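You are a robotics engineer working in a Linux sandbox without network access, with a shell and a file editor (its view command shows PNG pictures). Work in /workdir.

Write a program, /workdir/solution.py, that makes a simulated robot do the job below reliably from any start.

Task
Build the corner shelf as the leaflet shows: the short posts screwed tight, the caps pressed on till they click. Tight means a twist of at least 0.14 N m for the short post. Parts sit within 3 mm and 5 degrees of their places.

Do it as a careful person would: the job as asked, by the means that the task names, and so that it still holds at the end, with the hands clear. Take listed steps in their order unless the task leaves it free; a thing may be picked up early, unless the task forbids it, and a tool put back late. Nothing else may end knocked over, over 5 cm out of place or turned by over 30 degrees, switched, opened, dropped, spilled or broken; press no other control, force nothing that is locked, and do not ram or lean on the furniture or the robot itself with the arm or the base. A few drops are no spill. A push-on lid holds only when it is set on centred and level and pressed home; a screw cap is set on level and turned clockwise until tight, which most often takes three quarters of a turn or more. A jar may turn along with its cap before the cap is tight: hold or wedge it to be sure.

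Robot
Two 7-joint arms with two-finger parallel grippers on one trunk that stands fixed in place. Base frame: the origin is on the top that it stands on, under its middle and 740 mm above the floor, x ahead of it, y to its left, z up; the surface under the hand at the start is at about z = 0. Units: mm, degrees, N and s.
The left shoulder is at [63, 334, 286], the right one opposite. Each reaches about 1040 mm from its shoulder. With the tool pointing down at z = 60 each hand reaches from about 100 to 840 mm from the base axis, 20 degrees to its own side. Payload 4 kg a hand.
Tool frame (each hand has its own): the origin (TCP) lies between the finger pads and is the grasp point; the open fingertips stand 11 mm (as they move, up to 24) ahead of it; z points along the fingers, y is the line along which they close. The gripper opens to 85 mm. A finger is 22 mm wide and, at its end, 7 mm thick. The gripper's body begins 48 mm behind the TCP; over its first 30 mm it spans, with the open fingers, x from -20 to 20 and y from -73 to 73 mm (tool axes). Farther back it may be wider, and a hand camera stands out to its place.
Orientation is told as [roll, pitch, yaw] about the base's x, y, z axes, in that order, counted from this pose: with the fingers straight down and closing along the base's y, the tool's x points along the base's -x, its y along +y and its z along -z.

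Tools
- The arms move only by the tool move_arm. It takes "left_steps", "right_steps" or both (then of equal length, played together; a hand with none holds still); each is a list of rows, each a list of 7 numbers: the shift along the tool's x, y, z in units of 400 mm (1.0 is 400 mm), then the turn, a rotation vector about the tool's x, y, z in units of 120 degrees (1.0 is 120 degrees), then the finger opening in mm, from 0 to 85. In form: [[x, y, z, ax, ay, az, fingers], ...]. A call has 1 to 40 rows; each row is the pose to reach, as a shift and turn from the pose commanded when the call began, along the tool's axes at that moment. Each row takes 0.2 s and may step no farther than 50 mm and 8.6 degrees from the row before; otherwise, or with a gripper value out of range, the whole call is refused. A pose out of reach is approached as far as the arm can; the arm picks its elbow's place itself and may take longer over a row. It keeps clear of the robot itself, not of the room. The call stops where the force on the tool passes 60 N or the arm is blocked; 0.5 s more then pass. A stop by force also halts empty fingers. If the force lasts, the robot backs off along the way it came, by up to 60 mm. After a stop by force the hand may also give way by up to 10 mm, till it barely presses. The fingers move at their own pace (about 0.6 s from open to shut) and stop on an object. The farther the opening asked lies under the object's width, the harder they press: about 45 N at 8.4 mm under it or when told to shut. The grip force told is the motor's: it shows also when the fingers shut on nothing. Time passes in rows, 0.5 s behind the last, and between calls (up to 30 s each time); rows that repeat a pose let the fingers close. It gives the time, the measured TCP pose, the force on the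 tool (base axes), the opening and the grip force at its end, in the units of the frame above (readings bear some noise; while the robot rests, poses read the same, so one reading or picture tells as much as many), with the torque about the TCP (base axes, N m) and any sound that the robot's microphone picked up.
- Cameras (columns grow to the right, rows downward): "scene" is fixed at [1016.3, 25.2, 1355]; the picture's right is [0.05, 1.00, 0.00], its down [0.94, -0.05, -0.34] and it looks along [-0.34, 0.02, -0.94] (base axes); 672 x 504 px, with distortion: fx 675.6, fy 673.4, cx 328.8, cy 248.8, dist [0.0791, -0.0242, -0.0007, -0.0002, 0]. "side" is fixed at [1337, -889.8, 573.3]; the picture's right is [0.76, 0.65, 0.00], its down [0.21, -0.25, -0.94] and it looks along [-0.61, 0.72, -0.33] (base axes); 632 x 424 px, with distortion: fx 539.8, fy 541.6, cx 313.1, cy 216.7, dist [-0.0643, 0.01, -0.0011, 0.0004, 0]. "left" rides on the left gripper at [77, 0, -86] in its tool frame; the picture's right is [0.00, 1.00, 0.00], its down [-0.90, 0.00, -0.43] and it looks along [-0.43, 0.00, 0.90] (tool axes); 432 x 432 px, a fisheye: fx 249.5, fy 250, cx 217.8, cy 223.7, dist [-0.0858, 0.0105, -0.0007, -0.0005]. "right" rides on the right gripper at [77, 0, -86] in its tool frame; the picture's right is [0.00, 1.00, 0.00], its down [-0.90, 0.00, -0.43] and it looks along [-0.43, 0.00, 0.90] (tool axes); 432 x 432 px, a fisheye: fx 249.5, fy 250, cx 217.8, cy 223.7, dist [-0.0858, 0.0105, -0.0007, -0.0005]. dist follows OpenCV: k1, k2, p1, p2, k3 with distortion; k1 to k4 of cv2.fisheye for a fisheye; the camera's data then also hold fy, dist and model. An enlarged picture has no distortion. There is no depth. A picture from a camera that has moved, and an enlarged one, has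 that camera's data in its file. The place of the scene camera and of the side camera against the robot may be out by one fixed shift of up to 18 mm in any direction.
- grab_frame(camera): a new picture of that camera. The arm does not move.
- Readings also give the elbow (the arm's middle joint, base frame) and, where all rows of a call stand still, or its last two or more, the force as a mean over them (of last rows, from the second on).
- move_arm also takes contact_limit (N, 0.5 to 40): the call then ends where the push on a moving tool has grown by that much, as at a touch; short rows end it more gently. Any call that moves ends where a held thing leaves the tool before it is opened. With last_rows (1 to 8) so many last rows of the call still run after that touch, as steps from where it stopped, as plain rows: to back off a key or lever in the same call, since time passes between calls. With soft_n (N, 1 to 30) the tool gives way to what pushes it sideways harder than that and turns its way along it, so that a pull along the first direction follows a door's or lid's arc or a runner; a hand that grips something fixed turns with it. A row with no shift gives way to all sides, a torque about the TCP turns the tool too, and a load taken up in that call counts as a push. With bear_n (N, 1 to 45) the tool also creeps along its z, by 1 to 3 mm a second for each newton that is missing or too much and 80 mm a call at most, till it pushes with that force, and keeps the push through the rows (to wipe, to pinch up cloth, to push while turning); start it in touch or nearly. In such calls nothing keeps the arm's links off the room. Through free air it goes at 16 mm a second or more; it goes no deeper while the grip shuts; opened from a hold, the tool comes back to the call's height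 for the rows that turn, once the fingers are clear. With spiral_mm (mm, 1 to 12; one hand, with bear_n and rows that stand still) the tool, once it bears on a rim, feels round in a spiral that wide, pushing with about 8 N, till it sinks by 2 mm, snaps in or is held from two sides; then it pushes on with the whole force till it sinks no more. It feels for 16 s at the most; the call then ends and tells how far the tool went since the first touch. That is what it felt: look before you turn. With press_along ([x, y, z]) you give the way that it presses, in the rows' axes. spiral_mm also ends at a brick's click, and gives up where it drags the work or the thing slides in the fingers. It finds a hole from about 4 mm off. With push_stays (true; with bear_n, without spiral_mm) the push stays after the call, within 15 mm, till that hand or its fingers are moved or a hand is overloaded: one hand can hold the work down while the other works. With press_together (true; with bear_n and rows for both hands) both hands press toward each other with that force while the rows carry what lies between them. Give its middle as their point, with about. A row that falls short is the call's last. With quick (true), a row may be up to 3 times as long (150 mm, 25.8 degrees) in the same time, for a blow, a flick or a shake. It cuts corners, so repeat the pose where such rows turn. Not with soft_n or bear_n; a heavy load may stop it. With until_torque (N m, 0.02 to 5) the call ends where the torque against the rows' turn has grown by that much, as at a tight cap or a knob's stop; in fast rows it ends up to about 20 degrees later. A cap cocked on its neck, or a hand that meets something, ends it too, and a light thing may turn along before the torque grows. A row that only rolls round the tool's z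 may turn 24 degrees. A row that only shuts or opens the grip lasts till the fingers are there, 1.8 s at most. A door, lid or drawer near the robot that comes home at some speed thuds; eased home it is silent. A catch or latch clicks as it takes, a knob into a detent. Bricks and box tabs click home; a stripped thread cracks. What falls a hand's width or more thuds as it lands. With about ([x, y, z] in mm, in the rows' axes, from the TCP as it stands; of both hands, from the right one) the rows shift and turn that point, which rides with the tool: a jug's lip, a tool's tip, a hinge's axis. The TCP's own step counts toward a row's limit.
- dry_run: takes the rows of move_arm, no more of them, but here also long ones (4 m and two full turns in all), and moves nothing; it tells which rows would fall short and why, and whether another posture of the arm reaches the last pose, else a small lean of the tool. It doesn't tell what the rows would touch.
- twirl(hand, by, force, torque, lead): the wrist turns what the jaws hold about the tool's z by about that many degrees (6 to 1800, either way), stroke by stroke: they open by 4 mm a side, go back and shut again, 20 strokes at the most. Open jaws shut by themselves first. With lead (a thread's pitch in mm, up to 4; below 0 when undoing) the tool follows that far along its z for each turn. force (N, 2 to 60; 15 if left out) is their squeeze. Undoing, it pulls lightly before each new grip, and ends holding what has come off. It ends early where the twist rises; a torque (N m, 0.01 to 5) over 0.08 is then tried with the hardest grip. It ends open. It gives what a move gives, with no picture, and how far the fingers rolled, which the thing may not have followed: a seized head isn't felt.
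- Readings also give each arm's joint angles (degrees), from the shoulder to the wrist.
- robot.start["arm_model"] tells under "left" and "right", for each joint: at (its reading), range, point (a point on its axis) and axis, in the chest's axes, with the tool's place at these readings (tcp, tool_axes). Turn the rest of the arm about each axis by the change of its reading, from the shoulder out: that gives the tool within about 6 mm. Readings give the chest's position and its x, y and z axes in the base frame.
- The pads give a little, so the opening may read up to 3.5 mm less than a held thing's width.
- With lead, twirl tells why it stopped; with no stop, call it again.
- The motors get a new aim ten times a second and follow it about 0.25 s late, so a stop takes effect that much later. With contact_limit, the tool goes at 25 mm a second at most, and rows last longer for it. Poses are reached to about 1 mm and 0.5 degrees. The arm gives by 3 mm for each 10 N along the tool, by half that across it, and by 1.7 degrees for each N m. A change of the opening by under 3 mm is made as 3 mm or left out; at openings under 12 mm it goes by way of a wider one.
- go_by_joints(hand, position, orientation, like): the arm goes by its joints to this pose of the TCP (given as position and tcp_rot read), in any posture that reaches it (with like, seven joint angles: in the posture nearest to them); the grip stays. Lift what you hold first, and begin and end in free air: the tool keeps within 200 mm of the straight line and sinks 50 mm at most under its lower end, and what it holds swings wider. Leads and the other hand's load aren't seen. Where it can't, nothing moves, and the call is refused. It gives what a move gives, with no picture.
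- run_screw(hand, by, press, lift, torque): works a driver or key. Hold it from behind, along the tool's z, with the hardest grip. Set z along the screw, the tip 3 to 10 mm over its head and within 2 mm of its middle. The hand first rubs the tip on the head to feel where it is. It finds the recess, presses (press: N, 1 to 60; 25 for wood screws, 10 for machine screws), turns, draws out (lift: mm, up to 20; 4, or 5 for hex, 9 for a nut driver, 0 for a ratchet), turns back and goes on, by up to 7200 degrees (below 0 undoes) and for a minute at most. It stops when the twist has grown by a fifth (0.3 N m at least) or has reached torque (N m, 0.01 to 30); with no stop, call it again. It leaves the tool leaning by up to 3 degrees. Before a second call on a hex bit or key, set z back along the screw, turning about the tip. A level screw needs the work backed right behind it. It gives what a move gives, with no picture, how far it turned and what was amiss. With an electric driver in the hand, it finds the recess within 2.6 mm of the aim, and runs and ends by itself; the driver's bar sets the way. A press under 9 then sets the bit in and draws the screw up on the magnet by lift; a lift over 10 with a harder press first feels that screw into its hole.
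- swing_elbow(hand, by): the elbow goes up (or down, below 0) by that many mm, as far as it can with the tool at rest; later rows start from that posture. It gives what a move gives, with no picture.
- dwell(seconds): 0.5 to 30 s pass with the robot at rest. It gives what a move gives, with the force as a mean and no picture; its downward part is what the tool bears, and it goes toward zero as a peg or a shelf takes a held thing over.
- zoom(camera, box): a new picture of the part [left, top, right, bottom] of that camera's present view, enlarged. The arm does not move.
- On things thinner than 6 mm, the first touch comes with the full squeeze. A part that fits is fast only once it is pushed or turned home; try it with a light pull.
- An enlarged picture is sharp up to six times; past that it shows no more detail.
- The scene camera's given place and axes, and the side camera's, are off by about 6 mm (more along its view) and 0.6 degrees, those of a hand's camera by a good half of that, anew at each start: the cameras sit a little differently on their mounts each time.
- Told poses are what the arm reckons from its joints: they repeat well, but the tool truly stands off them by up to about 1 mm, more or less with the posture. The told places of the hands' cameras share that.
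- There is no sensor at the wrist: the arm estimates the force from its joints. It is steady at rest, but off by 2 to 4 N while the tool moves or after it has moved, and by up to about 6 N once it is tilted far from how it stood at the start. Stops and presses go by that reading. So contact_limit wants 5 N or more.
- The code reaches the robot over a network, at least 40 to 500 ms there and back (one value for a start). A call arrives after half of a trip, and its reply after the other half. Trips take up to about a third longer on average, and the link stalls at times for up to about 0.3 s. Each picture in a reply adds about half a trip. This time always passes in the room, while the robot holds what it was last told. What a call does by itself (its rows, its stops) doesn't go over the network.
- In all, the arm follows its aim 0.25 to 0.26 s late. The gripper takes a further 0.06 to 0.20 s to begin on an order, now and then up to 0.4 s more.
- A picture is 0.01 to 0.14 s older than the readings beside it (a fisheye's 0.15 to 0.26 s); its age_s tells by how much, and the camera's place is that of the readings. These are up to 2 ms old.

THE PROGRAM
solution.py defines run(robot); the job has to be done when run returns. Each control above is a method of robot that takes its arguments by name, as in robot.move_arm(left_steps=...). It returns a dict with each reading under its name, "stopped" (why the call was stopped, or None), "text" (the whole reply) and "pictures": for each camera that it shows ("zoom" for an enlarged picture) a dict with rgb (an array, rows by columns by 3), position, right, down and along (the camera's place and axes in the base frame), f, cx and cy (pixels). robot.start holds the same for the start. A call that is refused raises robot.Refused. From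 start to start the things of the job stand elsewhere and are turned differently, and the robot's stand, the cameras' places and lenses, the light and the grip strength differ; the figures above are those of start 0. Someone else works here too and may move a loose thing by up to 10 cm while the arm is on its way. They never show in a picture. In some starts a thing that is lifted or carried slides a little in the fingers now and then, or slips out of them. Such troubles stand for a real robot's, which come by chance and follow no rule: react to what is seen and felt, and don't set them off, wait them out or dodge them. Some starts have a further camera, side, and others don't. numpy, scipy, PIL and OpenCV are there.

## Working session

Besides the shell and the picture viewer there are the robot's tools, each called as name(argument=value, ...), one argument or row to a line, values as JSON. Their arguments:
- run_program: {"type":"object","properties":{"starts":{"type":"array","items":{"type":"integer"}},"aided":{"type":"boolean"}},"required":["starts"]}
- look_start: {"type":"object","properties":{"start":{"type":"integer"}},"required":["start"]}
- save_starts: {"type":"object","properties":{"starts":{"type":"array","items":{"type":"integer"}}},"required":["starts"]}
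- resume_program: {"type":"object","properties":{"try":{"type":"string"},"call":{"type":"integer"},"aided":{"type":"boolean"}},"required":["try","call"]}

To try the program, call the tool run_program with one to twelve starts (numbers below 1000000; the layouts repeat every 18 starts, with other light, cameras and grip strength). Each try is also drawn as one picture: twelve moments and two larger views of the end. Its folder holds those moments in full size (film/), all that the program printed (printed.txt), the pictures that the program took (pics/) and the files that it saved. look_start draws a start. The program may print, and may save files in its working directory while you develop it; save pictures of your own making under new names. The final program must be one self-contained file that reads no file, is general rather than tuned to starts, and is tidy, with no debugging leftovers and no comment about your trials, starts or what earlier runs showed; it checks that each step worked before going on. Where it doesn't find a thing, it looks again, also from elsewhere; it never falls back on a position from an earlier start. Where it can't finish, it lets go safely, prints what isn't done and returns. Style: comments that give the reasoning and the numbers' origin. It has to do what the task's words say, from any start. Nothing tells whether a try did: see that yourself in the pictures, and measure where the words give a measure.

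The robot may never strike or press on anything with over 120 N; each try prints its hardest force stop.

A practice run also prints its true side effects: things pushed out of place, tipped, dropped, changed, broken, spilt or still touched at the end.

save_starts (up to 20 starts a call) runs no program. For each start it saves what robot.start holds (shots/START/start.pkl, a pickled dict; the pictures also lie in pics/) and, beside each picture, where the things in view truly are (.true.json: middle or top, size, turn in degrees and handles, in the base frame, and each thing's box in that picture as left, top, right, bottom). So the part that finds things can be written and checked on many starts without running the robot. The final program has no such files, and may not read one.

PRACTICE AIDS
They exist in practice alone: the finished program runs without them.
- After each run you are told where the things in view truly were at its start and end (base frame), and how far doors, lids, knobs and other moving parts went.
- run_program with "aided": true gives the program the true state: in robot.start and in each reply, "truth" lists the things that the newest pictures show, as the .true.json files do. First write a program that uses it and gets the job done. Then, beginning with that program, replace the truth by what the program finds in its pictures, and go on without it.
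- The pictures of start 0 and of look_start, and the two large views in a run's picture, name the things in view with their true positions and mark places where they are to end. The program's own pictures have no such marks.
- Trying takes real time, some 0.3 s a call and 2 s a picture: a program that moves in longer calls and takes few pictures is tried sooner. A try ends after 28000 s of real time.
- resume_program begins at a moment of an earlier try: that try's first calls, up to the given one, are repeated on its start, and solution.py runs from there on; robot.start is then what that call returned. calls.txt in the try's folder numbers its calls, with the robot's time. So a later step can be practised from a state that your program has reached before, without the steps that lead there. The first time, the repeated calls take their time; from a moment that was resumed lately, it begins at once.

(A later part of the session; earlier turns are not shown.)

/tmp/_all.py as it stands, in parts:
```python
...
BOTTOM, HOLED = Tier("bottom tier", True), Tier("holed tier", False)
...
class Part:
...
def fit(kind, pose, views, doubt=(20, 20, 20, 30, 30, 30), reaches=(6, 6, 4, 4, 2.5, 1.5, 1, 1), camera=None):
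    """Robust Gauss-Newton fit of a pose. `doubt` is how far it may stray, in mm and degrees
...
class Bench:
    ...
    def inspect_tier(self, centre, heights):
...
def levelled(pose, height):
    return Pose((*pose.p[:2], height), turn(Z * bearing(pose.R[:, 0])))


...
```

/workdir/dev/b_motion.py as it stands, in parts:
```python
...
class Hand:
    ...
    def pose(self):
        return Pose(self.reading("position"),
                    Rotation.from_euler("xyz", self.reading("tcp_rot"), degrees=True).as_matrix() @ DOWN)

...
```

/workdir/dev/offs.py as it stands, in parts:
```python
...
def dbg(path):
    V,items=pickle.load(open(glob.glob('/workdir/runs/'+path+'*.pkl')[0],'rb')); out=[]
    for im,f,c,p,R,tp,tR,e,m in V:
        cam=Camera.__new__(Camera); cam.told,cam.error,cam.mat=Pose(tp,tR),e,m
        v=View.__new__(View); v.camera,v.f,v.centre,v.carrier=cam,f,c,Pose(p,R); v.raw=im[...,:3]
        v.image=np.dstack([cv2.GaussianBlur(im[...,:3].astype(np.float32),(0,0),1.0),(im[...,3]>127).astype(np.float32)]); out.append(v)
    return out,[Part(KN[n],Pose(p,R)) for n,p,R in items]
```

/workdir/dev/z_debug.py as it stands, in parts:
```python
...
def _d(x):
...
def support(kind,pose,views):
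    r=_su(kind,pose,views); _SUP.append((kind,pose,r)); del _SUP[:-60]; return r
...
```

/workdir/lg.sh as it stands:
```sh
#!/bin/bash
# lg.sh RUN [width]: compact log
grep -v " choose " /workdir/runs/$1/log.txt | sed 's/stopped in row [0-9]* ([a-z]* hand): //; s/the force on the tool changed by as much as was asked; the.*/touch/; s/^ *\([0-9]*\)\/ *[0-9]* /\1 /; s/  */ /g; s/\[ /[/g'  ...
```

```bash
cd /workdir/dev && cat z_debug.py offs.py /tmp/ed.py; ls ../runs | tail -30
```

```text
# ---- DEV ONLY ----
import time as _time, pickle as _pickle, traceback as _tb, os as _os
np.set_printoptions(precision=1,suppress=True,linewidth=200)
_LOG=open('log.txt','w'); _T0=_time.time(); _B=[None]; _N=[0]
def log(*a):
    t=max(h.reply['time_s'] for h in _B[0].hands) if _B[0] else 0
    print('%5.0f/%4.0f'%(t,_time.time()-_T0),*a,file=_LOG,flush=True)
def _d(x):
    if isinstance(x,Part): return '%s%s t%.0f b%.0f'%(x.kind.name[0].upper(),x.middle,x.tilt,bearing(x.pose.axis if isinstance(x.kind,Round) else x.pose.R[:,0]))
    if isinstance(x,Hand): return x.name
    if isinstance(x,Pose): return 'P%s lean%.0f cam%.0f'%(x.p,angle(x.axis,-Z),bearing(x.R[:,0]))
    if isinstance(x,Transfer): return '%s %s -> %s open %.0f/%.0f'%(x.hand.name,_d(x.pick),_d(x.place),x.pick_opening,x.place_opening)
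    if isinstance(x,(list,tuple)): return '['+', '.join(map(_d,x))+']'
    if isinstance(x,Place): return x.kind.name
    if isinstance(x,(Round,Tier)): return x.name
    if isinstance(x,float): return '%.2f'%x
    return str(x)
def _draw(v,items):
    im=v.image[...,2::-1].clip(0,255).astype(np.uint8).copy(); im[v.image[...,3]<0.5,2]//=2
    for kind,pose in items:
        rel=v.pose.inv()@pose
        try:
            for P,N,t in kind.edges(rel.inv().p,lambda q:v.pixels(rel(q))):
                if len(P):
                    for u in v.pixels(rel(P)): cv2.circle(im,tuple(int(a) for a in np.clip(u*16,-1e6,1e6)),9,(0,0,255),-1,cv2.LINE_AA,4)
        except Exception: pass
    return im
_VIEWS=[]
def _dump(tag,items):
    if not _VIEWS: return
    _os.makedirs('dbg',exist_ok=True); _N[0]+=1
    cv2.imwrite('dbg/%03d_%s.jpg'%(_N[0],tag),np.hstack([cv2.resize(_draw(v,items),(int(432*v.image.shape[1]/v.image.shape[0]),432)) for v in _VIEWS[-6:]]))
    _pickle.dump(([(np.dstack([v.raw,(v.image[...,3]*255).astype(np.uint8)]),v.f,v.centre,v.carrier.p,v.carrier.R,v.camera.told.p,v.camera.told.R,v.camera.error,v.camera.mat) for v in _VIEWS],[(k.name,p.p,p.R) for k,p in items]),open('dbg/%03d_%s.pkl'%(_N[0],tag),'wb'))
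    _VIEWS.clear(); return _N[0]
_vi=View.__init__
def _vi2(self,picture,*a): _vi(self,picture,*a); self.raw=picture['rgb']; _VIEWS.append(self)
View.__init__=_vi2
def _trace(cls,name,dump=False,extra=None):
    f=getattr(cls,name)
    def g(self,*a,**k):
        if cls.__name__!='Hand': _B[0]=_B[0] or self
        t=_time.time(); r='RAISED'
        try:
            r=f(self,*a,**k); return r
        finally:
            n=''
            if dump and self.room:
                held={id(h.held):h for h in self.hands}
                n=_dump(name,[(p.kind,_VIEWS[-1].carrier@held[id(p)].carried if id(p) in held and name=='look_in_hand' else p.pose) for p in self.room.parts]) if _VIEWS else ''
            log(name,_d(a),'=>',_d(r),extra(self,*a) if extra and not isinstance(r,str) else '','#%s'%n if n else '','(%.0fs)'%(_time.time()-t))
    setattr(cls,name,g)
_pl=Hand.play
def _play(self,poses,**o):
    r=_pl(self,poses,**o)
    if (not r and o.get('contact_limit')!=5) or 'bear_n' in o or _txt(self.reply).strip(): log('   play',self.name,{k:v for k,v in o.items() if k!='press_along'},len(poses),'goal',poses[-1].p,'at',self.pose.p,'F',self.reading('contact_force'),'w',self.width,'T',self.reading('ft_torque')*10,'stop:',(self.reply['stopped'] or '')[:90],'|',_txt(self.reply))
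    return r
Hand.play=_play
_trace(Hand,'jump',extra=lambda h,*a:h.joints)
_trace(Bench,'calibrate',extra=lambda s,h,r:(s.bases[h].p,h.camera.error))
_trace(Bench,'set_up',True)
_trace(Bench,'survey',True,lambda s,w:_d([p for p in s.room.parts if not p.built]))
_trace(Job,'review',True,lambda s,h:_sups(5)); _trace(Job,'square_up',True); _trace(Job,'clear_shelf'); _trace(Bench,'inspect_tier',True); _trace(Bench,'survey_tiers',True,lambda s:_d(s.room.loose(HOLED))); _trace(Job,'set_on',True); _trace(Bench,'approach',True,lambda s,h,p,*a:_sups(2)[:4]+' '+_true(p.middle,p.kind.name))
_trace(Bench,'inspect',True); _trace(Bench,'take',True,lambda s,p:(p.hand.width,p.hand.joints)); _trace(Bench,'choose'); _trace(Bench,'set_down',True,lambda s,p:_d(p.part))
_TRUTH=[]
def _true(p,name=None):
    c=[t for t in _TRUTH if 'centre' in t and (name is None or name.split()[-1] in t['name']) and 'tier' not in t['name'] or name and 'holed' in name and 'holed' in t['name']]
    if not c: return ''
    t=min(c,key=lambda t:norm((np.array(t['centre'])-p)*(1,1,1 if name else 0.1)))
    return 'TRUE-%s %s t%s y%s'%(t['name'][0],np.array(t['centre'])-p,t.get('tilt'),t.get('yaw'))
_SUP=[]; _su=support
def support(kind,pose,views):
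    r=_su(kind,pose,views); _SUP.append((kind,pose,r)); del _SUP[:-60]; return r
def _sups(n): return ' '.join('%s%.2f%s'%(k.name[0],m,p.p if m>0.2 else '') for k,p,m in _SUP[-n:])
_lih=Bench.look_in_hand
def _lih2(s,h):
    _SUP.clear(); s._prior=h.carried; return _lih(s,h)
Bench.look_in_hand=_lih2
def _inhand(s,h):
    k=h.held.kind; mid=k.middle if k in PEGS else vec(85,85,12.5); prior=h.pose@s._prior; now=h.pose@h.carried; m=[x[2] for x in _SUP[:9]]
    return 'st %.2f %.2f wide %.2f %s | t%.0f->%.0f shift %s | %s'%(m[0],m[1],max(m[2:]),'FAR' if len(_SUP)>9 else 'SLID' if max(m[2:])>max(m[0]+0.22,m[1]+0.17) else '',angle(prior.axis,Z),angle(now.axis,Z),now(mid)-prior(mid),_true(now(mid),k.name))
_trace(Job,'sound_out',extra=lambda s,*a:'peg '+_sups(1)+_true(_SUP[-1][1].p)); _trace(Bench,'drag_clear',True)
_trace(Bench,'let_go',extra=lambda s,h:'')
_fe=Hand.feel
def _feel(s,shift,**k):
    z=s.aim.p[2]; r=_fe(s,shift,**k); log('   feel',shift[2].round(1),'went %.1f'%(s.pose.p[2]-z),r); return r
Hand.feel=_feel
_re=Hand.reaches
def _reaches(s,poses):
    r=_re(s,poses)
    if not r: log('   NOREACH',s.name,len(poses),_d(poses[-1]),s.joints,_DRY[0][:160])
    return r
Hand.reaches=_reaches; _DRY=['']
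_trace(Bench,'look_in_hand',True,_inhand)
def _txt(r): return ' '.join(l for l in r['text'].split('\n') if not l.startswith(('left_','right_','chest','time_s','stopped','left joints','right joints')))[:400]
class _Count:
    def __init__(s,robot,n=0): s._r,s.n=robot,n
    def __getattr__(s,k):
        f=getattr(s._r,k)
        if k in('start','Refused'): return f
        def g(**a):
            s.n+=1; r=f(**a)
            if r.get('truth') and k=='zoom': _TRUTH[:]=r['truth']
            if k=='dry_run': _DRY[0]=r['text']
            if k=='twirl': log('   twirl',a,'->',r[a['hand']+'_position'],r[a['hand']+'_ft_torque'],'stop:',r['stopped'],'|',_txt(r))
            snd=[(kk,v) for kk,v in r.items() if 'sound' in kk or 'heard' in kk]
            if snd: log('   SOUND',k,snd)
            return r
        return g
_KINDS={k:v for k,v in globals().items() if isinstance(v,(Round,Tier))}
_CLS={k:v for k,v in globals().items() if isinstance(v,type)}
def _save(b,tag):
    class P(_pickle.Pickler):
        def persistent_id(s,o):
            if o is b.robot: return 'robot'
            if isinstance(o,(Round,Tier)): return next(k for k,v in _KINDS.items() if v is o)
            if isinstance(o,type) and _CLS.get(o.__name__) is o: return 'C'+'#'+o.__name__
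    for h in b.hands: h.reply={k:v for k,v in h.reply.items() if k!='pictures'}
    with open('state_%s.pkl'%tag,'wb') as f: P(f).dump((b,b.robot.n))
    log('STATE',tag,'call',b.robot.n)
def _load(robot,path):
    robot=_Count(robot)
    class U(_pickle.Unpickler):
        def persistent_load(s,k): return robot if k=='robot' else _CLS[k[2:]] if k.startswith('C#') else _KINDS[k]
    b,robot.n=U(open(path,'rb')).load(); _B[0]=b
    for h in b.hands: h.home=Pose((450,450*h.side,390),down(0))
    r=Room(Part(BOTTOM,b.room.jig)); b.room.fixtures,b.room.leaflet=r.fixtures,r.leaflet; b.room.snags=getattr(b.room,'snags',[])
    return b

_LAST=[None]
import sys as _sys
RESUME=None
_run=run; _wo=Job.work_on
def _wo2(self,place):
    _save(self,'c%d'%self.robot.n); log('=== WORK',self.places.index(place),place.kind.name); _wo(self,place)
Job.work_on=_wo2
_fh=Job.free_hands
def _fh2(self):
    e=_sys._getframe(1).f_locals.get('trouble')
    if e is not None and e is not _LAST[0]:
        _LAST[0]=e; log('TROUBLE',repr(e)[:200],''.join(_tb.format_exception(e))[-900:] if not isinstance(e,Mishap) else '')
    if self.room: _save(self,'f%d'%self.robot.n)
    _fh(self)
Job.free_hands=_fh2
def run(robot):
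    global Job
    if RESUME:
        b=_load(robot,RESUME); J=Job; Job=lambda r:b
        _ts=J.take_stock; first=[1]; _T=None
        def ts(self):
            if first:
                first.clear()
                if 'state_f' in RESUME: raise Mishap('resumed')
            else: _ts(self)
        J.take_stock=ts
        _run(b.robot)
    else: _run(_Count(robot))
    log('END')
# offline: load a saved state with the present code
import sys,os,subprocess
os.chdir('/tmp')
src=''.join(open('/workdir/dev/'+f).read() for f in 'b_motion.py c_shapes.py d_vision.py d2_spot.py e_room.py f_eyes.py g_job.py h_build.py z_debug.py'.split())
open('/tmp/_all.py','w').write(src)
exec(compile(src,'/tmp/_all.py','exec'))
_LOG=sys.stdout
import pickle,glob
KN={k.name:k for k in (BOTTOM,HOLED,SHORT,LONG,CAP)}
def dbg(path):
    V,items=pickle.load(open(glob.glob('/workdir/runs/'+path+'*.pkl')[0],'rb')); out=[]
    for im,f,c,p,R,tp,tR,e,m in V:
        cam=Camera.__new__(Camera); cam.told,cam.error,cam.mat=Pose(tp,tR),e,m
        v=View.__new__(View); v.camera,v.f,v.centre,v.carrier=cam,f,c,Pose(p,R); v.raw=im[...,:3]
        v.image=np.dstack([cv2.GaussianBlur(im[...,:3].astype(np.float32),(0,0),1.0),(im[...,3]>127).astype(np.float32)]); out.append(v)
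    return out,[Part(KN[n],Pose(p,R)) for n,p,R in items]
def sub(f,a,b):
    s=open(f).read(); assert s.count(a)==1,(f,a,s.count(a)); open(f,'w').write(s.replace(a,b))
def between(f,a,b,new):
    s=open(f).read(); i=s.index(a); j=s.index(b,i) if b else len(s); open(f,'w').write(s[:i]+new+s[j:])
018_start1
019_start0
019_start5
019_start9
020_start5
021_start5
022_start0
022_start1
022_start10
022_start11
022_start12
022_start2
022_start3
022_start4
022_start6
022_start7
022_start8
022_start9
023_start9
024_start3
025_start0
025_start12
025_start13
025_start14
025_start15
025_start16
025_start17
025_start3
025_start6
025_start9
```

```bash
cd /workdir && ./lg.sh 025_start15 230 | sed -n '/WORK 4/,/WORK 5/p' | head -90; ls runs/025_start15/dbg | sed -n 50,70p
```

```text
816 === WORK 4 holed tier
816 square_up [] => None (0s)
824 review [right] => None s0.53[390.4 120.2 32.4] b0.74[366.5 -20.9 22.5] s0.59[391.8 5.9 32.9] s0.44[506.9 7.1 32.4] s0.58[390.7 120. 32.2] #27 (9s)
832 inspect_tier [[436.6 -204.8 49.1], [41. 21.]] => H[439.4 -203.7 43.1] t4 b-0 #28 (10s)
846 approach [right, H[438. -203. 42.4] t4 b-0, P[439.5 -274.8 65.4] lean4 cam-0, 19.00] => None h0.4 TRUE-h [12. 12. 10.6] t0 y90.0 #29 (13s)
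847 play right {} 1 goal [436.6 -273.5 65.5] at [438.8 -275. 70.4] F [-0.7 -3.2 9.8] w 4.8 T [3.1 1.3 2. ] stop: | 
848 play right {} 4 goal [438.8 -275. 110.4] at [437.5 -274. 105.3] F [-0.4 1.6 -2.3] w 4.8 T [-3.1 -0.8 0.6] stop: | 
848 take [right P[438.8 -275. 70.4] lean4 cam-0 -> P[438.5 -17.5 138.2] lean0 cam1 open 19/19] => RAISED (20s)
848 TROUBLE Mishap('a holed tier did not come up') 
848 STATE f355 call 355
854 look_in_hand [right] => None st 0.01 0.01 wide 0.65 SLID | t4->3 shift [-1. -0.6 8. ] | TRUE-h [0.6 -0.3 0.2] t3 y90.0 #30 (4s)
859 feel -12.0 went -4.8 True
862 let_go [right] => None (4s)
862 set_down [right P[438.8 -275. 70.4] lean4 cam-0 -> P[438.8 -275. 70.4] lean4 cam-0 open 19/19] => None H[438.6 -204.5 51.2] t4 b0 (18s)
870 survey_tiers [] => None [H[437.3 307.2 49.3] t1 b-0, H[438.8 -205.1 48.9] t0 b0] #31 (4s)
870 clear_shelf [] => None (0s)
881 review [right] => None h0.20 b0.77[366.4 -21.1 22.6] s0.58[391.8 5.8 32.9] s0.47[506.9 6.9 32.4] s0.55[390.4 120.1 32. ] #32 (10s)
901 inspect [[699.1 54.8 14.8], 45.00] => [C[696.4 53.6 9.3] t180 b114] #33 (11s)
901 survey [holed tier] => None [L[599.9 399.6 72.1] t0 b-71, L[600. 334.6 72. ] t0 b-56, L[599.9 269.6 71.9] t0 b118, C[578.8 19.8 24.1] t0 b-97, H[437.3 307.2 49.3] t1 b-0, H[438.8 -205.1 48.9] t0 b0, C[696.4 53.6 9.3] t180 b114
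901 STATE c403 call 403
901 === WORK 4 holed tier
901 square_up [] => None (0s)
916 review [right] => None c0.36[702.6 50.5 12.9] b0.74[366.5 -21. 22.5] s0.55[391.9 6. 33.3] s0.40[506.9 7.1 32.8] s0.56[390.5 120.4 32.5] #34 (9s)
925 inspect_tier [[438.8 -205.1 48.9], [40. 20.]] => H[441.7 -204.2 43.5] t4 b0 #35 (8s)
938 approach [right, H[440. -203.2 42.4] t4 b0, P[442.4 -275.4 65.4] lean4 cam0, 19.00] => None h0.4 TRUE-h [12. 12.2 10.6] t0 y90.0 #36 (11s)
939 play right {} 1 goal [441. -274.3 65.4] at [441.2 -275.8 70.3] F [-1.6 -1.5 10.3] w 4.8 T [1. 1. 0.2] stop: | 
940 play right {} 4 goal [441.2 -275.8 110.3] at [440.3 -274.5 105.1] F [-0.9 1.8 -4. ] w 4.8 T [-2.8 -2.1 1.9] stop: | 
940 take [right P[441.2 -275.8 70.3] lean4 cam0 -> P[438.5 -17.5 138.2] lean0 cam1 open 19/19] => RAISED (17s)
940 TROUBLE Mishap('a holed tier did not come up') 
940 STATE f438 call 438
946 look_in_hand [right] => None st 0.03 0.03 wide 0.60 SLID | t4->3 shift [-1.1 -1. 8. ] | TRUE-h [-0.1 -0.2 0.3] t4 y90.0 #37 (4s)
950 feel -12.0 went -4.6 True
953 let_go [right] => None (4s)
953 set_down [right P[441.2 -275.8 70.3] lean4 cam0 -> P[441.2 -275.8 70.3] lean4 cam0 open 19/19] => None H[441.1 -204.3 52. ] t4 b0 (16s)
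961 survey_tiers [] => None [H[437.4 307.2 49.4] t1 b-0, H[443.8 -201. 49.5] t0 b-2] #38 (4s)
961 clear_shelf [] => None (0s)
972 review [right] => None h0.18 b0.75[366.4 -21.1 22.6] s0.62[391.9 5.5 32.7] s0.48[507.1 6.8 32.3] s0.56[390.5 119.9 32.1] #39 (12s)
992 inspect [[699.1 54.8 14.8], 45.00] => [C[696.2 53.6 9.3] t180 b80] #40 (13s)
992 survey [holed tier] => None [L[599.9 399.6 72.1] t0 b-71, L[600. 334.6 72. ] t0 b-56, L[599.9 269.6 71.9] t0 b118, C[578.8 19.8 24.1] t0 b-97, H[437.4 307.2 49.4] t1 b-0, H[443.8 -201. 49.5] t0 b-2, C[696.2 53.6 9.3] t180 b80]
992 STATE c486 call 486
992 === WORK 4 holed tier
992 square_up [] => None (0s)
1007 review [right] => None c0.41[693.7 48.4 11.4] b0.76[366.5 -21.1 22.4] s0.60[391.8 5.6 32.9] s0.46[506.9 6.8 32.5] s0.57[390.6 119.8 32.4] #41 (10s)
1016 inspect_tier [[443.8 -201. 49.5], [40.9 20.9]] => H[446.5 -200.6 43.5] t4 b-2 #42 (11s)
1029 approach [right, H[445.1 -199.6 42.5] t4 b-2, P[444.6 -271.8 65.3] lean4 cam-2, 19.00] => None h0.4 TRUE-h [11.9 12.6 10.5] t0 y88.0 #43 (11s)
1030 play right {} 1 goal [442.8 -270.5 65.1] at [443.6 -269.9 71.5] F [-2. 1. 14.4] w 5.1 T [2.8 -0.9 1.3] stop: | 
1032 play right {} 4 goal [443.6 -269.9 111.5] at [443.3 -270.2 105.3] F [0.3 2.2 -2.1] w 4.8 T [-2.8 0.3 1.2] stop: | 
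1032 take [right P[443.6 -269.9 71.5] lean4 cam-2 -> P[438.5 -17.8 138.2] lean0 cam1 open 19/19] => RAISED (17s)
1032 TROUBLE Mishap('a holed tier did not come up') 
1032 STATE f521 call 521
1037 look_in_hand [right] => None st 0.02 0.02 wide 0.57 SLID | t3->5 shift [-1.5 1. 7.2] | TRUE-h [0.6 -0.5 1. ] t4 y88.0 #44 (4s)
1042 feel -12.0 went -6.3 True
1044 let_go [right] => None (2s)
1044 set_down [right P[443.6 -269.9 71.5] lean4 cam-2 -> P[443.6 -269.9 71.5] lean4 cam-2 open 19/19] => None H[445.2 -198.5 51.5] t4 b-2 (15s)
1052 survey_tiers [] => None [H[437.4 307.2 49.5] t1 b-0, H[444.9 -199.1 49.7] t0 b-2] #45 (4s)
1052 clear_shelf [] => None (0s)
1064 review [right] => None h0.12 b0.75[366.2 -21. 22.7] s0.58[391.8 5.7 33.2] s0.45[506.8 7. 32.9] s0.55[390.4 120. 32.6] #46 (11s)
1083 inspect [[699.1 54.8 14.8], 45.00] => [C[696.2 53.5 9.3] t180 b152] #47 (11s)
1083 survey [holed tier] => None [L[599.9 399.6 72.1] t0 b-71, L[600. 334.6 72. ] t0 b-56, L[599.9 269.6 71.9] t0 b118, C[578.8 19.8 24.1] t0 b-97, H[437.4 307.2 49.5] t1 b-0, H[444.9 -199.1 49.7] t0 b-2, C[696.2 53.5 9.3] t180 b1
1083 STATE c569 call 569
1083 === WORK 4 holed tier
1083 square_up [] => None (0s)
1098 review [right] => None c0.50[696.5 49.1 7.8] b0.71[366.3 -20.9 22.3] s0.61[391.8 5.5 32.4] s0.41[507.1 7.1 32.4] s0.49[390.9 119.9 32.3] #48 (10s)
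1108 inspect_tier [[444.9 -199.1 49.7], [41.1 21.1]] => H[447.4 -198.6 43.7] t4 b-2 #49 (10s)
1120 approach [right, H[445.9 -197.8 42.6] t4 b-2, P[445.5 -269.9 65.4] lean4 cam-2, 19.00] => None h0.5 TRUE-h [12.1 12.8 10.4] t0 y88.0 #50 (12s)
1121 play right {} 1 goal [442.9 -268.9 65.2] at [445.1 -269.5 70.6] F [1.1 0.9 10.1] w 4.8 T [0.9 3. 2.6] stop: | 
1123 play right {} 4 goal [445.1 -269.5 110.6] at [443.1 -269. 105.1] F [1.8 2.4 -2. ] w 4.8 T [-3.1 2.2 1.4] stop: | 
1123 take [right P[445.1 -269.5 70.6] lean5 cam-2 -> P[438.5 -17.6 138.2] lean0 cam1 open 19/19] => RAISED (18s)
1123 TROUBLE Mishap('a holed tier did not come up') 
1123 STATE f604 call 604
1128 look_in_hand [right] => None st 0.08 0.08 wide 0.64 SLID | t3->4 shift [0.1 -0.5 8.8] | TRUE-h [0.9 0.1 -0. ] t4 y88.0 #51 (4s)
1133 feel -12.0 went -5.5 True
1136 let_go [right] => None (4s)
1136 set_down [right P[445.1 -269.5 70.6] lean5 cam-2 -> P[445.1 -269.5 70.6] lean5 cam-2 open 19/19] => None H[447.6 -198.5 51.6] t4 b-2 (16s)
1144 survey_tiers [] => None [H[437.4 307.2 49.5] t1 b-0, H[448.4 -197. 49.5] t0 b-2] #52 (5s)
1144 clear_shelf [] => None (0s)
1155 review [right] => None h0.12 b0.71[366.4 -21.1 22.7] s0.57[391.7 5.7 33.1] s0.45[506.8 6.8 32.5] s0.48[390.9 120. 32.1] #53 (13s)
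1175 inspect [[699.1 54.8 14.8], 45.00] => [C[696.3 53.5 9.3] t180 b155] #54 (12s)
1175 survey [holed tier] => None [L[599.9 399.6 72.1] t0 b-71, L[600. 334.6 72. ] t0 b-56, L[599.9 269.6 71.9] t0 b118, C[578.8 19.8 24.1] t0 b-97, H[437.4 307.2 49.5] t1 b-0, H[448.4 -197. 49.5] t0 b-2, C[696.3 53.5 9.3] t180 b15
1175 STATE c652 call 652
1175 === WORK 4 holed tier
1175 square_up [] => None (0s)
1190 review [right] => None c0.36[702.5 50.3 12.8] b0.71[366.3 -20.9 22.5] s0.59[391.7 5.6 32.6] s0.43[506.9 7. 32.2] s0.55[390.3 120. 32.1] #55 (10s)
1198 inspect_tier [[448.4 -197. 49.5], [41. 21.]] => H[451.2 -196.2 43. ] t4 b-2 #56 (9s)
1212 play right {'contact_limit': 10} 6 goal [447.8 -266.3 65.9] at [447.7 -266.2 72.1] F [0.5 0.9 1.3] w 18.7 T [-0.4 0.4 1.2] stop: touch
1212 approach [right, H[449.5 -195.3 42.5] t4 b-2, P[448.9 -267.2 65.3] lean4 cam-2, 19.00] => RAISED #57 (14s)
1212 take [right P[448.9 -267.2 65.3] lean4 cam-2 -> P[438.4 -17.6 138.2] lean0 cam1 open 19/19] => RAISED (14s)
1212 TROUBLE Mishap('the fingers met something on their way to a holed tier') 
1212 STATE f685 call 685
1221 survey_tiers [] => None [H[437.4 307.2 49.5] t1 b-0, H[448.5 -196.8 49.6] t0 b-2] #58 (5s)
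025_approach.pkl
026_review.jpg
026_review.pkl
027_review.jpg
027_review.pkl
028_inspect_tier.jpg
028_inspect_tier.pkl
029_approach.jpg
029_approach.pkl
030_look_in_hand.jpg
030_look_in_hand.pkl
031_survey_tiers.jpg
031_survey_tiers.pkl
032_review.jpg
032_review.pkl
033_inspect.jpg
033_inspect.pkl
034_review.jpg
034_review.pkl
035_inspect_tier.jpg
035_inspect_tier.pkl
```

```bash
cd /workdir && grep -h "inspect_tier" runs/025_*/log.txt runs/022_*/log.txt | sed 's/  */ /g' | cut -c1-140; cat > /tmp/t1.py <<'E'
exec(open('/workdir/dev/offs.py').read())
import glob
rows=[]
for f in sorted(glob.glob('/workdir/runs/025_*/dbg/*inspect_tier.pkl')):
    path=f[len('/workdir/runs/'):-4]
    V,parts=dbg(path); V=V[-2:]
    base=[p for p in parts if p.kind is BOTTOM][0]
    H=parts[-1]
    lev=levelled(H.pose,base.pose.p[2]+17)
    lev=lev+(H.middle-lev(HOLED.middle))*(1,1,0)
    p=fit(HOLED,lev,V,(30,30,0.5,0.3,0.3,10),(8,6,4,3,2,1.5,1,1))
    q=fit(HOLED,p,V,(30,30,30,20,20,10),(2,1.5,1,1))
    print(path,_d(H),'%.2f'%support(HOLED,H.pose,V),'| level',_d(Part(HOLED,p)),'%.2f'%support(HOLED,p,V),'| freed',_d(Part(HOLED,q)),'%.2f'%support(HOLED,q,V), 'rest z %.1f'%(base.pose.p[2]+26))
E
python3 /tmp/t1.py
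```

```text
 1020/1428 inspect_tier [[433.6 307.3 47.8], [38.5 18.5]] => H[436.9 306.9 49.4] t0 b0 #41 (8s)
 1252/1720 inspect_tier [[ 437. -202.6 47.8], [38.6 18.6]] => H[ 436.6 -202.5 49.6] t0 b-0 #59 (11s)
 951/1397 inspect_tier [[387.2 255.7 48.5], [39.2 19.2]] => H[387.4 256.6 49.3] t1 b0 #34 (10s)
 1222/1764 inspect_tier [[ 386.1 -252.7 47.7], [38. 18.]] => H[ 387.4 -252.9 49.2] t0 b0 #52 (9s)
 892/1200 inspect_tier [[ 437.7 -203.9 50.6], [42. 22.]] => H[ 437.3 -202.2 49.7] t1 b0 #32 (9s)
 1142/1486 inspect_tier [[436.9 306.9 50.3], [41.5 21.5]] => H[436.8 306.2 49.5] t1 b0 #50 (9s)
 1058/1412 inspect_tier [[436. 306.2 53.8], [45.7 25.7]] => H[436.4 307.1 49.2] t1 b-0 #38 (9s)
 1350/1761 inspect_tier [[ 431.1 -210.2 50.5], [42.4 22.4]] => H[ 437.1 -202.5 49.9] t1 b0 #56 (10s)
 832/1169 inspect_tier [[ 436.6 -204.8 49.1], [41. 21.]] => H[ 439.4 -203.7 43.1] t4 b-0 #28 (10s)
 925/1274 inspect_tier [[ 438.8 -205.1 48.9], [40. 20.]] => H[ 441.7 -204.2 43.5] t4 b0 #35 (8s)
 1016/1382 inspect_tier [[ 443.8 -201. 49.5], [40.9 20.9]] => H[ 446.5 -200.6 43.5] t4 b-2 #42 (11s)
 1108/1484 inspect_tier [[ 444.9 -199.1 49.7], [41.1 21.1]] => H[ 447.4 -198.6 43.7] t4 b-2 #49 (10s)
 1198/1595 inspect_tier [[ 448.4 -197. 49.5], [41. 21.]] => H[ 451.2 -196.2 43. ] t4 b-2 #56 (9s)
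 1271/1683 inspect_tier [[437.4 307.2 49.5], [39.4 19.4]] => H[437.1 307.1 48.9] t0 b-0 #62 (9s)
 1532/2015 inspect_tier [[ 448.5 -196.8 49.6], [41. 21.]] => H[ 451.1 -196.2 43.1] t4 b-2 #80 (10s)
 1607/2094 inspect_tier [[ 448.2 -197.2 48.9], [40.3 20.3]] => H[ 451.4 -196.4 42.8] t5 b-2 #86 (8s)
 1687/2177 inspect_tier [[ 448.2 -197.1 49. ], [40.4 20.4]] => H[ 451.2 -196.6 43.3] t4 b-2 #92 (9s)
 1763/2260 inspect_tier [[ 448.2 -196.9 49.1], [40.5 20.5]] => H[ 451.4 -196. 42.9] t4 b-2 #98 (9s)
 1837/2333 inspect_tier [[ 448.2 -196.9 49.1], [40.6 20.6]] => H[ 451.2 -196.1 42.8] t4 b-2 #104 (8s)
 969/1270 inspect_tier [[ 438. -206.4 50.6], [42.5 22.5]] => H[ 437.3 -203.2 49.6] t0 b0 #32 (10s)
 1257/1593 inspect_tier [[437.4 307.1 48.8], [39.6 19.6]] => H[437.8 305.7 49.4] t1 b-0 #50 (10s)
 914/1335 inspect_tier [[435.8 306.9 49.5], [40.7 20.7]] => H[437.6 307.5 50.1] t0 b-0 #31 (9s)
 1167/1645 inspect_tier [[ 436.4 -204.3 47.1], [37.9 17.9]] => H[ 436.9 -202.3 50.4] t1 b0 #49 (11s)
 948/1335 inspect_tier [[ 436.7 -204.2 50. ], [41.5 21.5]] => H[ 437.3 -202.2 48.9] t1 b0 #34 (10s)
 1193/1635 inspect_tier [[436.7 307.1 47.8], [39.2 19.2]] => H[436.9 305.8 50. ] t1 b0 #52 (10s)
 797/1156 inspect_tier [[436.6 207.2 49.3], [40.6 20.6]] => H[436.1 206.7 49.5] t0 b-0 #27 (9s)
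 1118/1535 inspect_tier [[ 435.7 -305.3 48.2], [39.6 19.6]] => H[ 436.8 -303.4 48.8] t0 b0 #52 (10s)
 924/1379 inspect_tier [[435. 307.2 46.2], [37.9 17.9]] => H[437.1 306.8 50.3] t0 b-0 #31 (10s)
 1164/1680 inspect_tier [[ 435.2 -202.8 45.4], [35.9 15.9]] => H[ 436.4 -202.8 50.1] t1 b0 #49 (11s)
 956/1319 inspect_tier [[437.2 306.8 51.4], [42.5 22.5]] => H[437.7 307.1 49.5] t0 b0 #31 (9s)
 1278/1698 inspect_tier [[ 437.7 -204.1 49. ], [40.1 20.1]] => H[ 437.5 -202.8 50.3] t1 b0 #49 (10s)
 856/1222 inspect_tier [[436.5 256.8 48. ], [39.8 19.8]] => H[436.5 256.1 49.6] t1 b-0 #29 (9s)
 1108/1540 inspect_tier [[ 437. -254.1 51.2], [42.5 22.5]] => H[ 437.2 -253.7 49.6] t1 b0 #47 (9s)
 889/1288 inspect_tier [[437.4 305.3 44.8], [35.7 15.7]] => H[437.5 307.5 49.7] t1 b-0 #31 (9s)
 1137/1611 inspect_tier [[ 432.7 -201.9 46.3], [35.6 15.6]] => H[ 437.4 -202.6 49.6] t0 b0 #49 (12s)
 1088/1539 inspect_tier [[386.9 255.8 48.3], [39.1 19.1]] => H[387.2 257.1 49.3] t1 b0 #43 (8s)
 1007/1407 inspect_tier [[436.4 307.9 51.5], [42.3 22.3]] => H[436.3 306.9 48.9] t0 b-0 #32 (11s)
 1304/1762 inspect_tier [[ 436.1 -203.8 47.9], [38.2 18.2]] => H[ 436.9 -202.7 49.1] t0 b0 #50 (10s)
 907/1311 inspect_tier [[437.5 257. 52.3], [43.5 23.5]] => H[438. 257.8 48.8] t1 b0 #30 (9s)
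 1179/1648 inspect_tier [[ 438. -254. 49.9], [41.2 21.2]] => H[ 437. -252.6 49.6] t1 b0 #48 (10s)
 1116/1608 inspect_tier [[436.8 207.2 49.3], [40.7 20.7]] => H[435.7 207.4 49.7] t1 b-0 #46 (10s)
 1370/1937 inspect_tier [[ 435.5 -305.7 48. ], [39.2 19.2]] => H[ 437. -303.1 49.3] t0 b0 #64 (8s)
 1201/1670 inspect_tier [[436.3 307.6 49.3], [40.4 20.4]] => H[436.5 307. 50.2] t0 b0 #47 (8s)
 1460/1960 inspect_tier [[ 436.5 -204.3 47. ], [37.6 17.6]] => H[ 437.6 -203.4 49.9] t1 b-0 #65 (10s)
 994/1457 inspect_tier [[ 436.9 -204.4 49.3], [40.2 20.2]] => H[ 437.6 -203. 49.6] t0 b-0 #35 (10s)
 1252/1776 inspect_tier [[437.2 307.9 49. ], [39.2 19.2]] => H[436.7 306.6 49.3] t0 b-0 #53 (9s)
 1069/1618 inspect_tier [[435.1 307.2 46. ], [37.7 17.7]] => H[436.9 306.1 49.3] t1 b0 #44 (9s)
025_start0/dbg/041_inspect_tier H[436.9 306.9  49.4] t0 b0 0.84 | level H[436.9 307.   49.1] t0 b-0 0.84 | freed H[436.9 306.9  49.4] t0 b0 0.83 rest z 48.9
025_start0/dbg/059_inspect_tier H[ 436.6 -202.5   49.6] t0 b-0 0.79 | level H[ 436.6 -202.7   49.3] t0 b-0 0.75 | freed H[ 436.5 -202.5   49.6] t0 b-0 0.79 rest z 48.9
025_start12/dbg/034_inspect_tier H[387.4 256.6  49.3] t1 b0 0.79 | level H[387.5 256.8  49.1] t0 b0 0.76 | freed H[387.4 256.6  49.3] t1 b0 0.79 rest z 48.8
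025_start12/dbg/052_inspect_tier H[ 387.4 -252.9   49.2] t0 b0 0.73 | level H[ 387.5 -253.1   49.1] t0 b-0 0.71 | freed H[ 387.4 -252.9   49.2] t0 b-0 0.73 rest z 48.8
025_start13/dbg/032_inspect_tier H[ 437.3 -202.2   49.7] t1 b0 0.72 | level H[ 437.5 -202.7   49.2] t0 b0 0.70 | freed H[ 437.3 -202.2   49.7] t1 b0 0.70 rest z 48.6
025_start13/dbg/050_inspect_tier H[436.8 306.2  49.5] t1 b0 0.78 | level H[437.2 306.2  49. ] t0 b-0 0.77 | freed H[437.  306.2  49.3] t1 b-0 0.76 rest z 48.6
025_start14/dbg/038_inspect_tier H[436.4 307.1  49.2] t1 b-0 0.74 | level H[436.4 306.8  49. ] t0 b-0 0.73 | freed H[436.4 307.1  49.3] t1 b-0 0.73 rest z 48.9
025_start14/dbg/056_inspect_tier H[ 437.1 -202.5   49.9] t1 b0 0.64 | level H[ 437.6 -202.9   49.2] t0 b-0 0.63 | freed H[ 437.3 -202.6   49.8] t0 b-0 0.64 rest z 48.9
025_start15/dbg/028_inspect_tier H[ 439.4 -203.7   43.1] t4 b-0 0.55 | level H[ 438.8 -203.9   48.8] t0 b-1 0.52 | freed H[ 439.4 -204.    47.8] t1 b-1 0.54 rest z 48.8
025_start15/dbg/035_inspect_tier H[ 441.7 -204.2   43.5] t4 b0 0.56 | level H[ 441.2 -204.6   48.8] t0 b-1 0.52 | freed H[ 441.6 -204.7   48.5] t0 b-1 0.52 rest z 48.8
025_start15/dbg/042_inspect_tier H[ 446.5 -200.6   43.5] t4 b-2 0.58 | level H[ 446.1 -200.7   48.7] t0 b-3 0.55 | freed H[ 446.3 -200.5   48.2] t1 b-3 0.57 rest z 48.8
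025_start15/dbg/049_inspect_tier H[ 447.4 -198.6   43.7] t4 b-2 0.57 | level H[ 447.2 -198.9   48.8] t0 b-3 0.54 | freed H[ 447.6 -199.2   48.3] t0 b-3 0.53 rest z 48.8
025_start15/dbg/056_inspect_tier H[ 451.2 -196.2   43. ] t4 b-2 0.55 | level H[ 450.6 -197.1   48.7] t0 b-3 0.48 | freed H[ 451.  -196.9   48.2] t1 b-3 0.50 rest z 48.8
025_start15/dbg/062_inspect_tier H[437.1 307.1  48.9] t0 b-0 0.84 | level H[437.2 307.   48.9] t0 b-0 0.83 | freed H[437.2 307.1  48.9] t0 b-0 0.83 rest z 48.8
025_start15/dbg/080_inspect_tier H[ 451.1 -196.2   43.1] t4 b-2 0.56 | level H[ 450.7 -196.6   48.8] t0 b-3 0.51 | freed H[ 451.1 -196.6   48.1] t1 b-3 0.53 rest z 48.8
025_start15/dbg/086_inspect_tier H[ 451.4 -196.4   42.8] t5 b-2 0.55 | level H[ 450.7 -197.    48.7] t0 b-3 0.46 | freed H[ 451.  -196.8   48.4] t1 b-3 0.47 rest z 48.8
025_start15/dbg/092_inspect_tier H[ 451.2 -196.6   43.3] t4 b-2 0.52 | level H[ 450.7 -196.5   48.8] t0 b-3 0.48 | freed H[ 450.6 -196.2   48.8] t0 b-3 0.47 rest z 48.8
025_start15/dbg/098_inspect_tier H[ 451.4 -196.    42.9] t4 b-2 0.53 | level H[ 450.7 -196.4   48.8] t0 b-3 0.47 | freed H[ 451.2 -196.4   47.4] t1 b-3 0.51 rest z 48.8
025_start15/dbg/104_inspect_tier H[ 451.2 -196.1   42.8] t4 b-2 0.54 | level H[ 450.7 -196.7   48.7] t0 b-4 0.49 | freed H[ 451.  -196.7   48.2] t0 b-3 0.50 rest z 48.8
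025_start16/dbg/032_inspect_tier H[ 437.3 -203.2   49.6] t0 b0 0.75 | level H[ 437.4 -203.4   49.2] t0 b-0 0.75 | freed H[ 437.3 -203.2   49.6] t0 b0 0.75 rest z 48.7
025_start16/dbg/050_inspect_tier H[437.8 305.7  49.4] t1 b-0 0.78 | level H[437.9 305.7  49. ] t0 b-0 0.77 | freed H[437.8 305.7  49.3] t1 b-0 0.77 rest z 48.7
025_start17/dbg/031_inspect_tier H[437.6 307.5  50.1] t0 b-0 0.78 | level H[437.6 307.4  49.4] t0 b-0 0.74 | freed H[437.6 307.5  50.1] t0 b-0 0.76 rest z 48.8
025_start17/dbg/049_inspect_tier H[ 436.9 -202.3   50.4] t1 b0 0.69 | level H[ 437.8 -202.9   49.2] t0 b-0 0.65 | freed H[ 437.2 -202.4   50.2] t1 b-0 0.70 rest z 48.8
025_start3/dbg/034_inspect_tier H[ 437.3 -202.2   48.9] t1 b0 0.76 | level H[ 437.4 -202.4   48.8] t0 b-0 0.76 | freed H[ 437.4 -202.3   48.8] t1 b0 0.76 rest z 48.9
025_start3/dbg/052_inspect_tier H[436.9 305.8  50. ] t1 b0 0.75 | level H[437.4 305.9  49.4] t0 b-0 0.74 | freed H[437.4 305.9  49.6] t0 b-0 0.74 rest z 48.9
025_start6/dbg/027_inspect_tier H[436.1 206.7  49.5] t0 b-0 0.75 | level H[436.1 206.6  49.2] t0 b-0 0.74 | freed H[436.1 206.7  49.5] t0 b-0 0.74 rest z 48.9
025_start6/dbg/052_inspect_tier H[ 436.8 -303.4   48.8] t0 b0 0.75 | level H[ 436.8 -303.3   48.9] t0 b0 0.74 | freed H[ 436.8 -303.3   48.8] t0 b0 0.76 rest z 48.9
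025_start9/dbg/031_inspect_tier H[437.1 306.8  50.3] t0 b-0 0.82 | level H[437.2 306.9  49.6] t0 b-0 0.82 | freed H[437.1 307.   50.4] t0 b-0 0.79 rest z 48.8
025_start9/dbg/049_inspect_tier H[ 436.4 -202.8   50.1] t1 b0 0.77 | level H[ 436.7 -203.4   49.4] t0 b-0 0.74 | freed H[ 436.4 -202.9   50.1] t1 b0 0.77 rest z 48.8
```

View /workdir/runs/025_start15/dbg/028_inspect_tier.jpg

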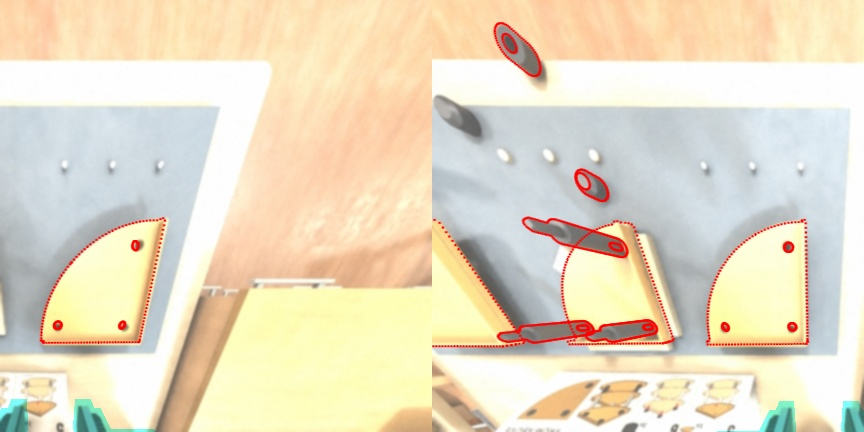

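```bash
cd /workdir && ./lg.sh 025_start6 220 | grep -n -B9 -A3 "cap is not home" | cut -c1-220; for s in 9 12 16; do echo == $s; ./lg.sh 025_start$s 260 | grep -E "NOREACH|jump|^[0-9]* take " | sed 's/P\[[^]]*\]//g' | cut -c1-190; done
```

```text
176-1350 take [left P[554.2 167.6 43.6] lean0 cam-160 -> P[504.9 -93.1 246.5] lean0 cam89 open 40/40] => None (25.1, array([-9.1, 53.1, -50.3, 87.7, 44.7, 60.9, 107.6])) (22s)
177-1361 look_in_hand [left] => None st 0.78 0.80 wide 0.82 | t0->0 shift [0.1 -0. 1.4] | TRUE-p [0.1 -0.6 -1.3] t0 y-164.0 #68 (2s)
178-1369 feel -44.0 went -28.9 True
179-1370 sound_out [left, cap, P[504.1 -92.8 242.8] lean0 cam89] => 0.13 peg l0.49[504.2 -92.8 215.9]TRUE-l [-0.2 -0.2 -47.9] t0 y-179.0 (14s)
180-1374 feel -16.0 went -11.4 True
181-1377 let_go [left] => None (3s)
182-1377 set_on [cap] => None (85s)
183-1385 feel -12.0 went -9.1 False
184-1396 review [left] => None l0.49[504.2 -92.8 215.9] h0.85[362.3 -117.7 206.3] c0.78[388.4 -91.9 216.3] c0.74[502.7 -93.4 216.9] c0.05 #69 (12s)
185:1396 TROUBLE Mishap('a cap is not home') 
186-1396 STATE f796 call 796
187-1403 survey_tiers [] => None [] #70 (5s)
188-1403 clear_shelf [] => None (0s)
== 9
8 jump [ lean0 cam-0] => None [-15.5 12.9 2.5 76.5 -0.5 90.8 17.9] (4s)
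17 jump [ lean0 cam-0] => None [-18.1 12.8 -0.8 76.7 0. 90.4 17.4] (5s)
203 take [right  lean42 cam-18 ->  lean37 cam-15 open 37/37] => None (23.5, array([39.8, 49.5, 35.9, 109.4, 3.6, -7.4, -44.5])) (21s)
414 take [right  lean0 cam26 ->  lean0 cam90 open 37/37] => None (23.5, array([26.2, 44.7, 1.7, 82.3, -0.9, 53. , 1.3])) (16s)
452 take [right  lean37 cam-90 ->  lean53 cam-89 open 37/37] => None (23.5, array([57. , 63.1, 35.8, 62.8, -1. , 81.3, -122.3])) (17s)
660 take [right  lean45 cam43 ->  lean45 cam-60 open 37/37] => None (23.1, array([6.8, 45.6, -21.8, 114.7, 8.5, -20. , 16.9])) (18s)
670 NOREACH right 9  lean45 cam-60 [4.1 103.1 -135.1 91.4 88.4 96.6 175.1] right hand would fall short: row 2, 3, 4, 5, 6, 7, 8, 9 (row 2: joint 7 at its end (1 is at the shoulder); short by
940 take [left  lean0 cam0 ->  lean0 cam-0 open 19/19] => None (4.8, array([19.9, 25.7, 8.3, 113.9, -5.5, 40.6, -8.2])) (14s)
995 take [left  lean0 cam-143 ->  lean0 cam-180 open 38/38] => None (23.5, array([-20.5, 43.3, -23.8, 79.6, 18.6, 60.9, 136.7])) (16s)
1052 take [left  lean0 cam-136 ->  lean0 cam-180 open 38/38] => None (23.1, array([-8.4, 44.1, -26.6, 79.2, 20.4, 62. , 114. ])) (15s)
1108 take [left  lean0 cam-141 ->  lean0 cam-180 open 38/38] => None (23.5, array([-15.5, 43.5, -26.6, 80.6, 20.6, 60.7, 125.8])) (15s)
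1180 take [right  lean1 cam-0 ->  lean0 cam0 open 19/19] => None (4.8, array([17.7, 25.3, 11.8, 114.7, -6.6, 41. , -1.9])) (18s)
1255 take [left  lean15 cam65 ->  lean15 cam-135 open 40/31] => None (25.5, array([1.1, 43.8, -3.4, 86.4, -13.7, 56.4, -60.2])) (25s)
1341 take [right  lean0 cam-131 ->  lean0 cam-90 open 40/40] => None (25.3, array([36.6, 58.6, 48.6, 68.2, -42.6, 70.8, -119.4])) (21s)
1427 take [left  lean3 cam-177 ->  lean37 cam-180 open 40/40] => None (25.3, array([12.7, 69.2, -37.1, 38.1, 32.9, 81.9, 142.2])) (22s)
== 12
8 jump [ lean0 cam-0] => None [-17.2 13. 0.1 76.4 0. 90.7 17.4] (5s)
17 jump [ lean0 cam-0] => None [-17.9 13. -0.7 76.2 0.1 90.9 17.2] (5s)
188 take [right  lean34 cam10 ->  lean45 cam-15 open 37/37] => None (23.3, array([-19.9, 41.3, -19.8, 114. , -23.3, -6.6, 42.5])) (17s)
400 take [right  lean0 cam34 ->  lean0 cam180 open 37/37] => None (23.5, array([26.4, 45.9, 4.6, 79.6, -4.4, 54.8, 13.1])) (15s)
448 take [right  lean45 cam-0 ->  lean45 cam-89 open 37/37] => None (24.0, array([84.5, 51.6, 31.4, 99.4, 49.8, 22. , -112.8])) (17s)
683 take [right  lean15 cam23 ->  lean15 cam180 open 32/37] => None (23.3, array([30.3, 37.3, -1.2, 101.4, -2.1, 56. , -7.5])) (21s)
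735 take [right  lean45 cam0 ->  lean45 cam-60 open 37/37] => None (23.3, array([83.9, 51.3, 30.5, 100.2, 54. , 22.1, -116.7])) (17s)
965 take [left  lean1 cam0 ->  lean0 cam0 open 19/19] => None (4.8, array([24.8, 22.7, 1.3, 119.6, -0.4, 37.4, -23.4])) (13s)
1018 take [left  lean0 cam-140 ->  lean0 cam-180 open 38/38] => None (23.5, array([-17.8, 37.6, -24.7, 91.7, 18.2, 54.7, 126.9])) (16s)
1074 NOREACH left 7  lean0 cam135 [-15.1 49.9 -62.6 81.6 44.8 75.1 175.4] left hand would fall short: row 5, 6, 7 (row 5: joint 7 at its end (1 is at the shoulder); short by 9.0 mm and 0.0 d
1074 NOREACH left 49  lean0 cam135 [-15.1 49.9 -62.6 81.6 44.8 75.1 175.4] left hand would fall short: row 3, 4, 5, 6, 7, 8, 9, 10, 11, 12, 13, 14 (row 3: joint 6, 7 at its end (1 is at the 
1093 jump [ lean0 cam135] => None [-0.2 42.3 -19.6 28.5 14. 110.5 -144.7] (12s)
1115 take [left  lean0 cam-136 ->  lean0 cam-179 open 38/38] => None (23.3, array([-32.4, 61.8, -79. , 90.7, 61.5, 80. , 83.1])) (17s)
1168 take [left  lean1 cam-152 ->  lean0 cam-179 open 38/38] => None (24.0, array([-23.6, 59.6, -74.8, 88.7, 58.7, 77.4, 94.3])) (13s)
1235 take [right  lean0 cam0 ->  lean0 cam0 open 19/19] => None (4.8, array([23.7, 21.1, 28.7, 125.3, -16.5, 36.9, 16.7])) (14s)
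1305 take [left  lean15 cam-149 ->  lean15 cam-134 open 40/31] => None (25.2, array([-17.1, 60.6, -61.3, 89. , 73.5, 66.2, 85.8])) (23s)
1380 take [right  lean0 cam-37 ->  lean0 cam-89 open 40/40] => None (25.2, array([41. , 44. , 39.3, 95.4, -33.2, 52.8, -26. ])) (19s)
1454 take [right  lean15 cam-73 ->  lean15 cam-179 open 40/40] => None (25.2, array([49.9, 43.5, 53. , 110. , -58.1, 61.4, -38.8])) (22s)
== 16
9 jump [ lean0 cam-0] => None [-14.5 12.9 3.5 76.3 -0.6 90.9 17.8] (5s)
17 jump [ lean0 cam-0] => None [-18.7 13. -1.7 76.4 0.2 90.8 17. ] (5s)
251 take [right  lean45 cam113 ->  lean45 cam-30 open 37/37] => None (24.0, array([-6.3, 73.1, -38. , 47.8, -7.8, 75.2, 105.6])) (21s)
479 take [left  lean0 cam67 ->  lean0 cam-135 open 37/37] => None (23.2, array([26.3, 64.6, 11.6, 41.3, -10.8, 74.7, -85.1])) (16s)
524 take [left  lean45 cam45 ->  lean45 cam-149 open 37/37] => None (23.2, array([59. , 48.1, 19.9, 103.8, 49.5, 42.1, -131.5])) (17s)
741 take [left  lean53 cam-88 ->  lean37 cam0 open 32/37] => None (23.2, array([-26.6, 67.7, -53.3, 96.7, -11.3, 25.7, 98.4])) (16s)
987 take [right  lean0 cam-0 ->  lean0 cam0 open 19/19] => None (4.8, array([16.1, 25.2, 10.1, 115. , -6.3, 40.5, -1.9])) (16s)
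1053 take [left  lean0 cam-140 ->  lean0 cam-180 open 38/38] => None (23.6, array([-29.7, 55. , -60.3, 79.8, 48.3, 72.6, 106.1])) (15s)
1115 take [left  lean0 cam-154 ->  lean0 cam-180 open 38/38] => None (24.0, array([-22.6, 55.9, -61.2, 78.7, 49.2, 73.8, 112.7])) (13s)
1158 NOREACH left 7  lean0 cam135 [-28.2 73.1 -98.4 75. 75.9 102. 175.2] left hand would fall short: row 3, 4, 5, 6, 7 (row 3: joint 6, 7 at its end (1 is at the shoulder); short by 35.0 mm 
1158 NOREACH left 49  lean0 cam135 [-28.2 73.1 -98.4 75. 75.9 102. 175.2] left hand would fall short: row 2, 3, 4, 5, 6, 7, 8, 9, 10, 11, 12, 13, 23, 24, 25 (row 2: joint 7 at its end (1 is 
1177 jump [ lean0 cam135] => None [-4.1 41. 5.3 29.2 -3.6 109.9 -128. ] (11s)
1202 take [left  lean0 cam-139 ->  lean0 cam-180 open 38/38] => None (23.6, array([-34.2, 53. , -54.5, 78.6, 43.6, 70.6, 115.3])) (21s)
1277 take [left  lean1 cam0 ->  lean0 cam0 open 19/19] => None (4.8, array([-5.8, 28.6, -26.9, 113.3, 19. , 41.7, -32.2])) (20s)
1374 take [left  lean15 cam-165 ->  lean15 cam-135 open 40/31] => None (25.6, array([31.3, 60.2, -48. , 69.4, 60. , 70.1, 80. ])) (38s)
1458 take [right  lean1 cam174 ->  lean0 cam-90 open 40/40] => None (25.2, array([15.9, 45.4, -15.6, 84.1, 14.1, 52.6, 137.8])) (20s)
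1554 take [left  lean0 cam-93 ->  lean0 cam-179 open 40/40] => None (25.2, array([-43.1, 43.5, -46.6, 105.5, 41.1, 49.3, 69.2])) (25s)
```

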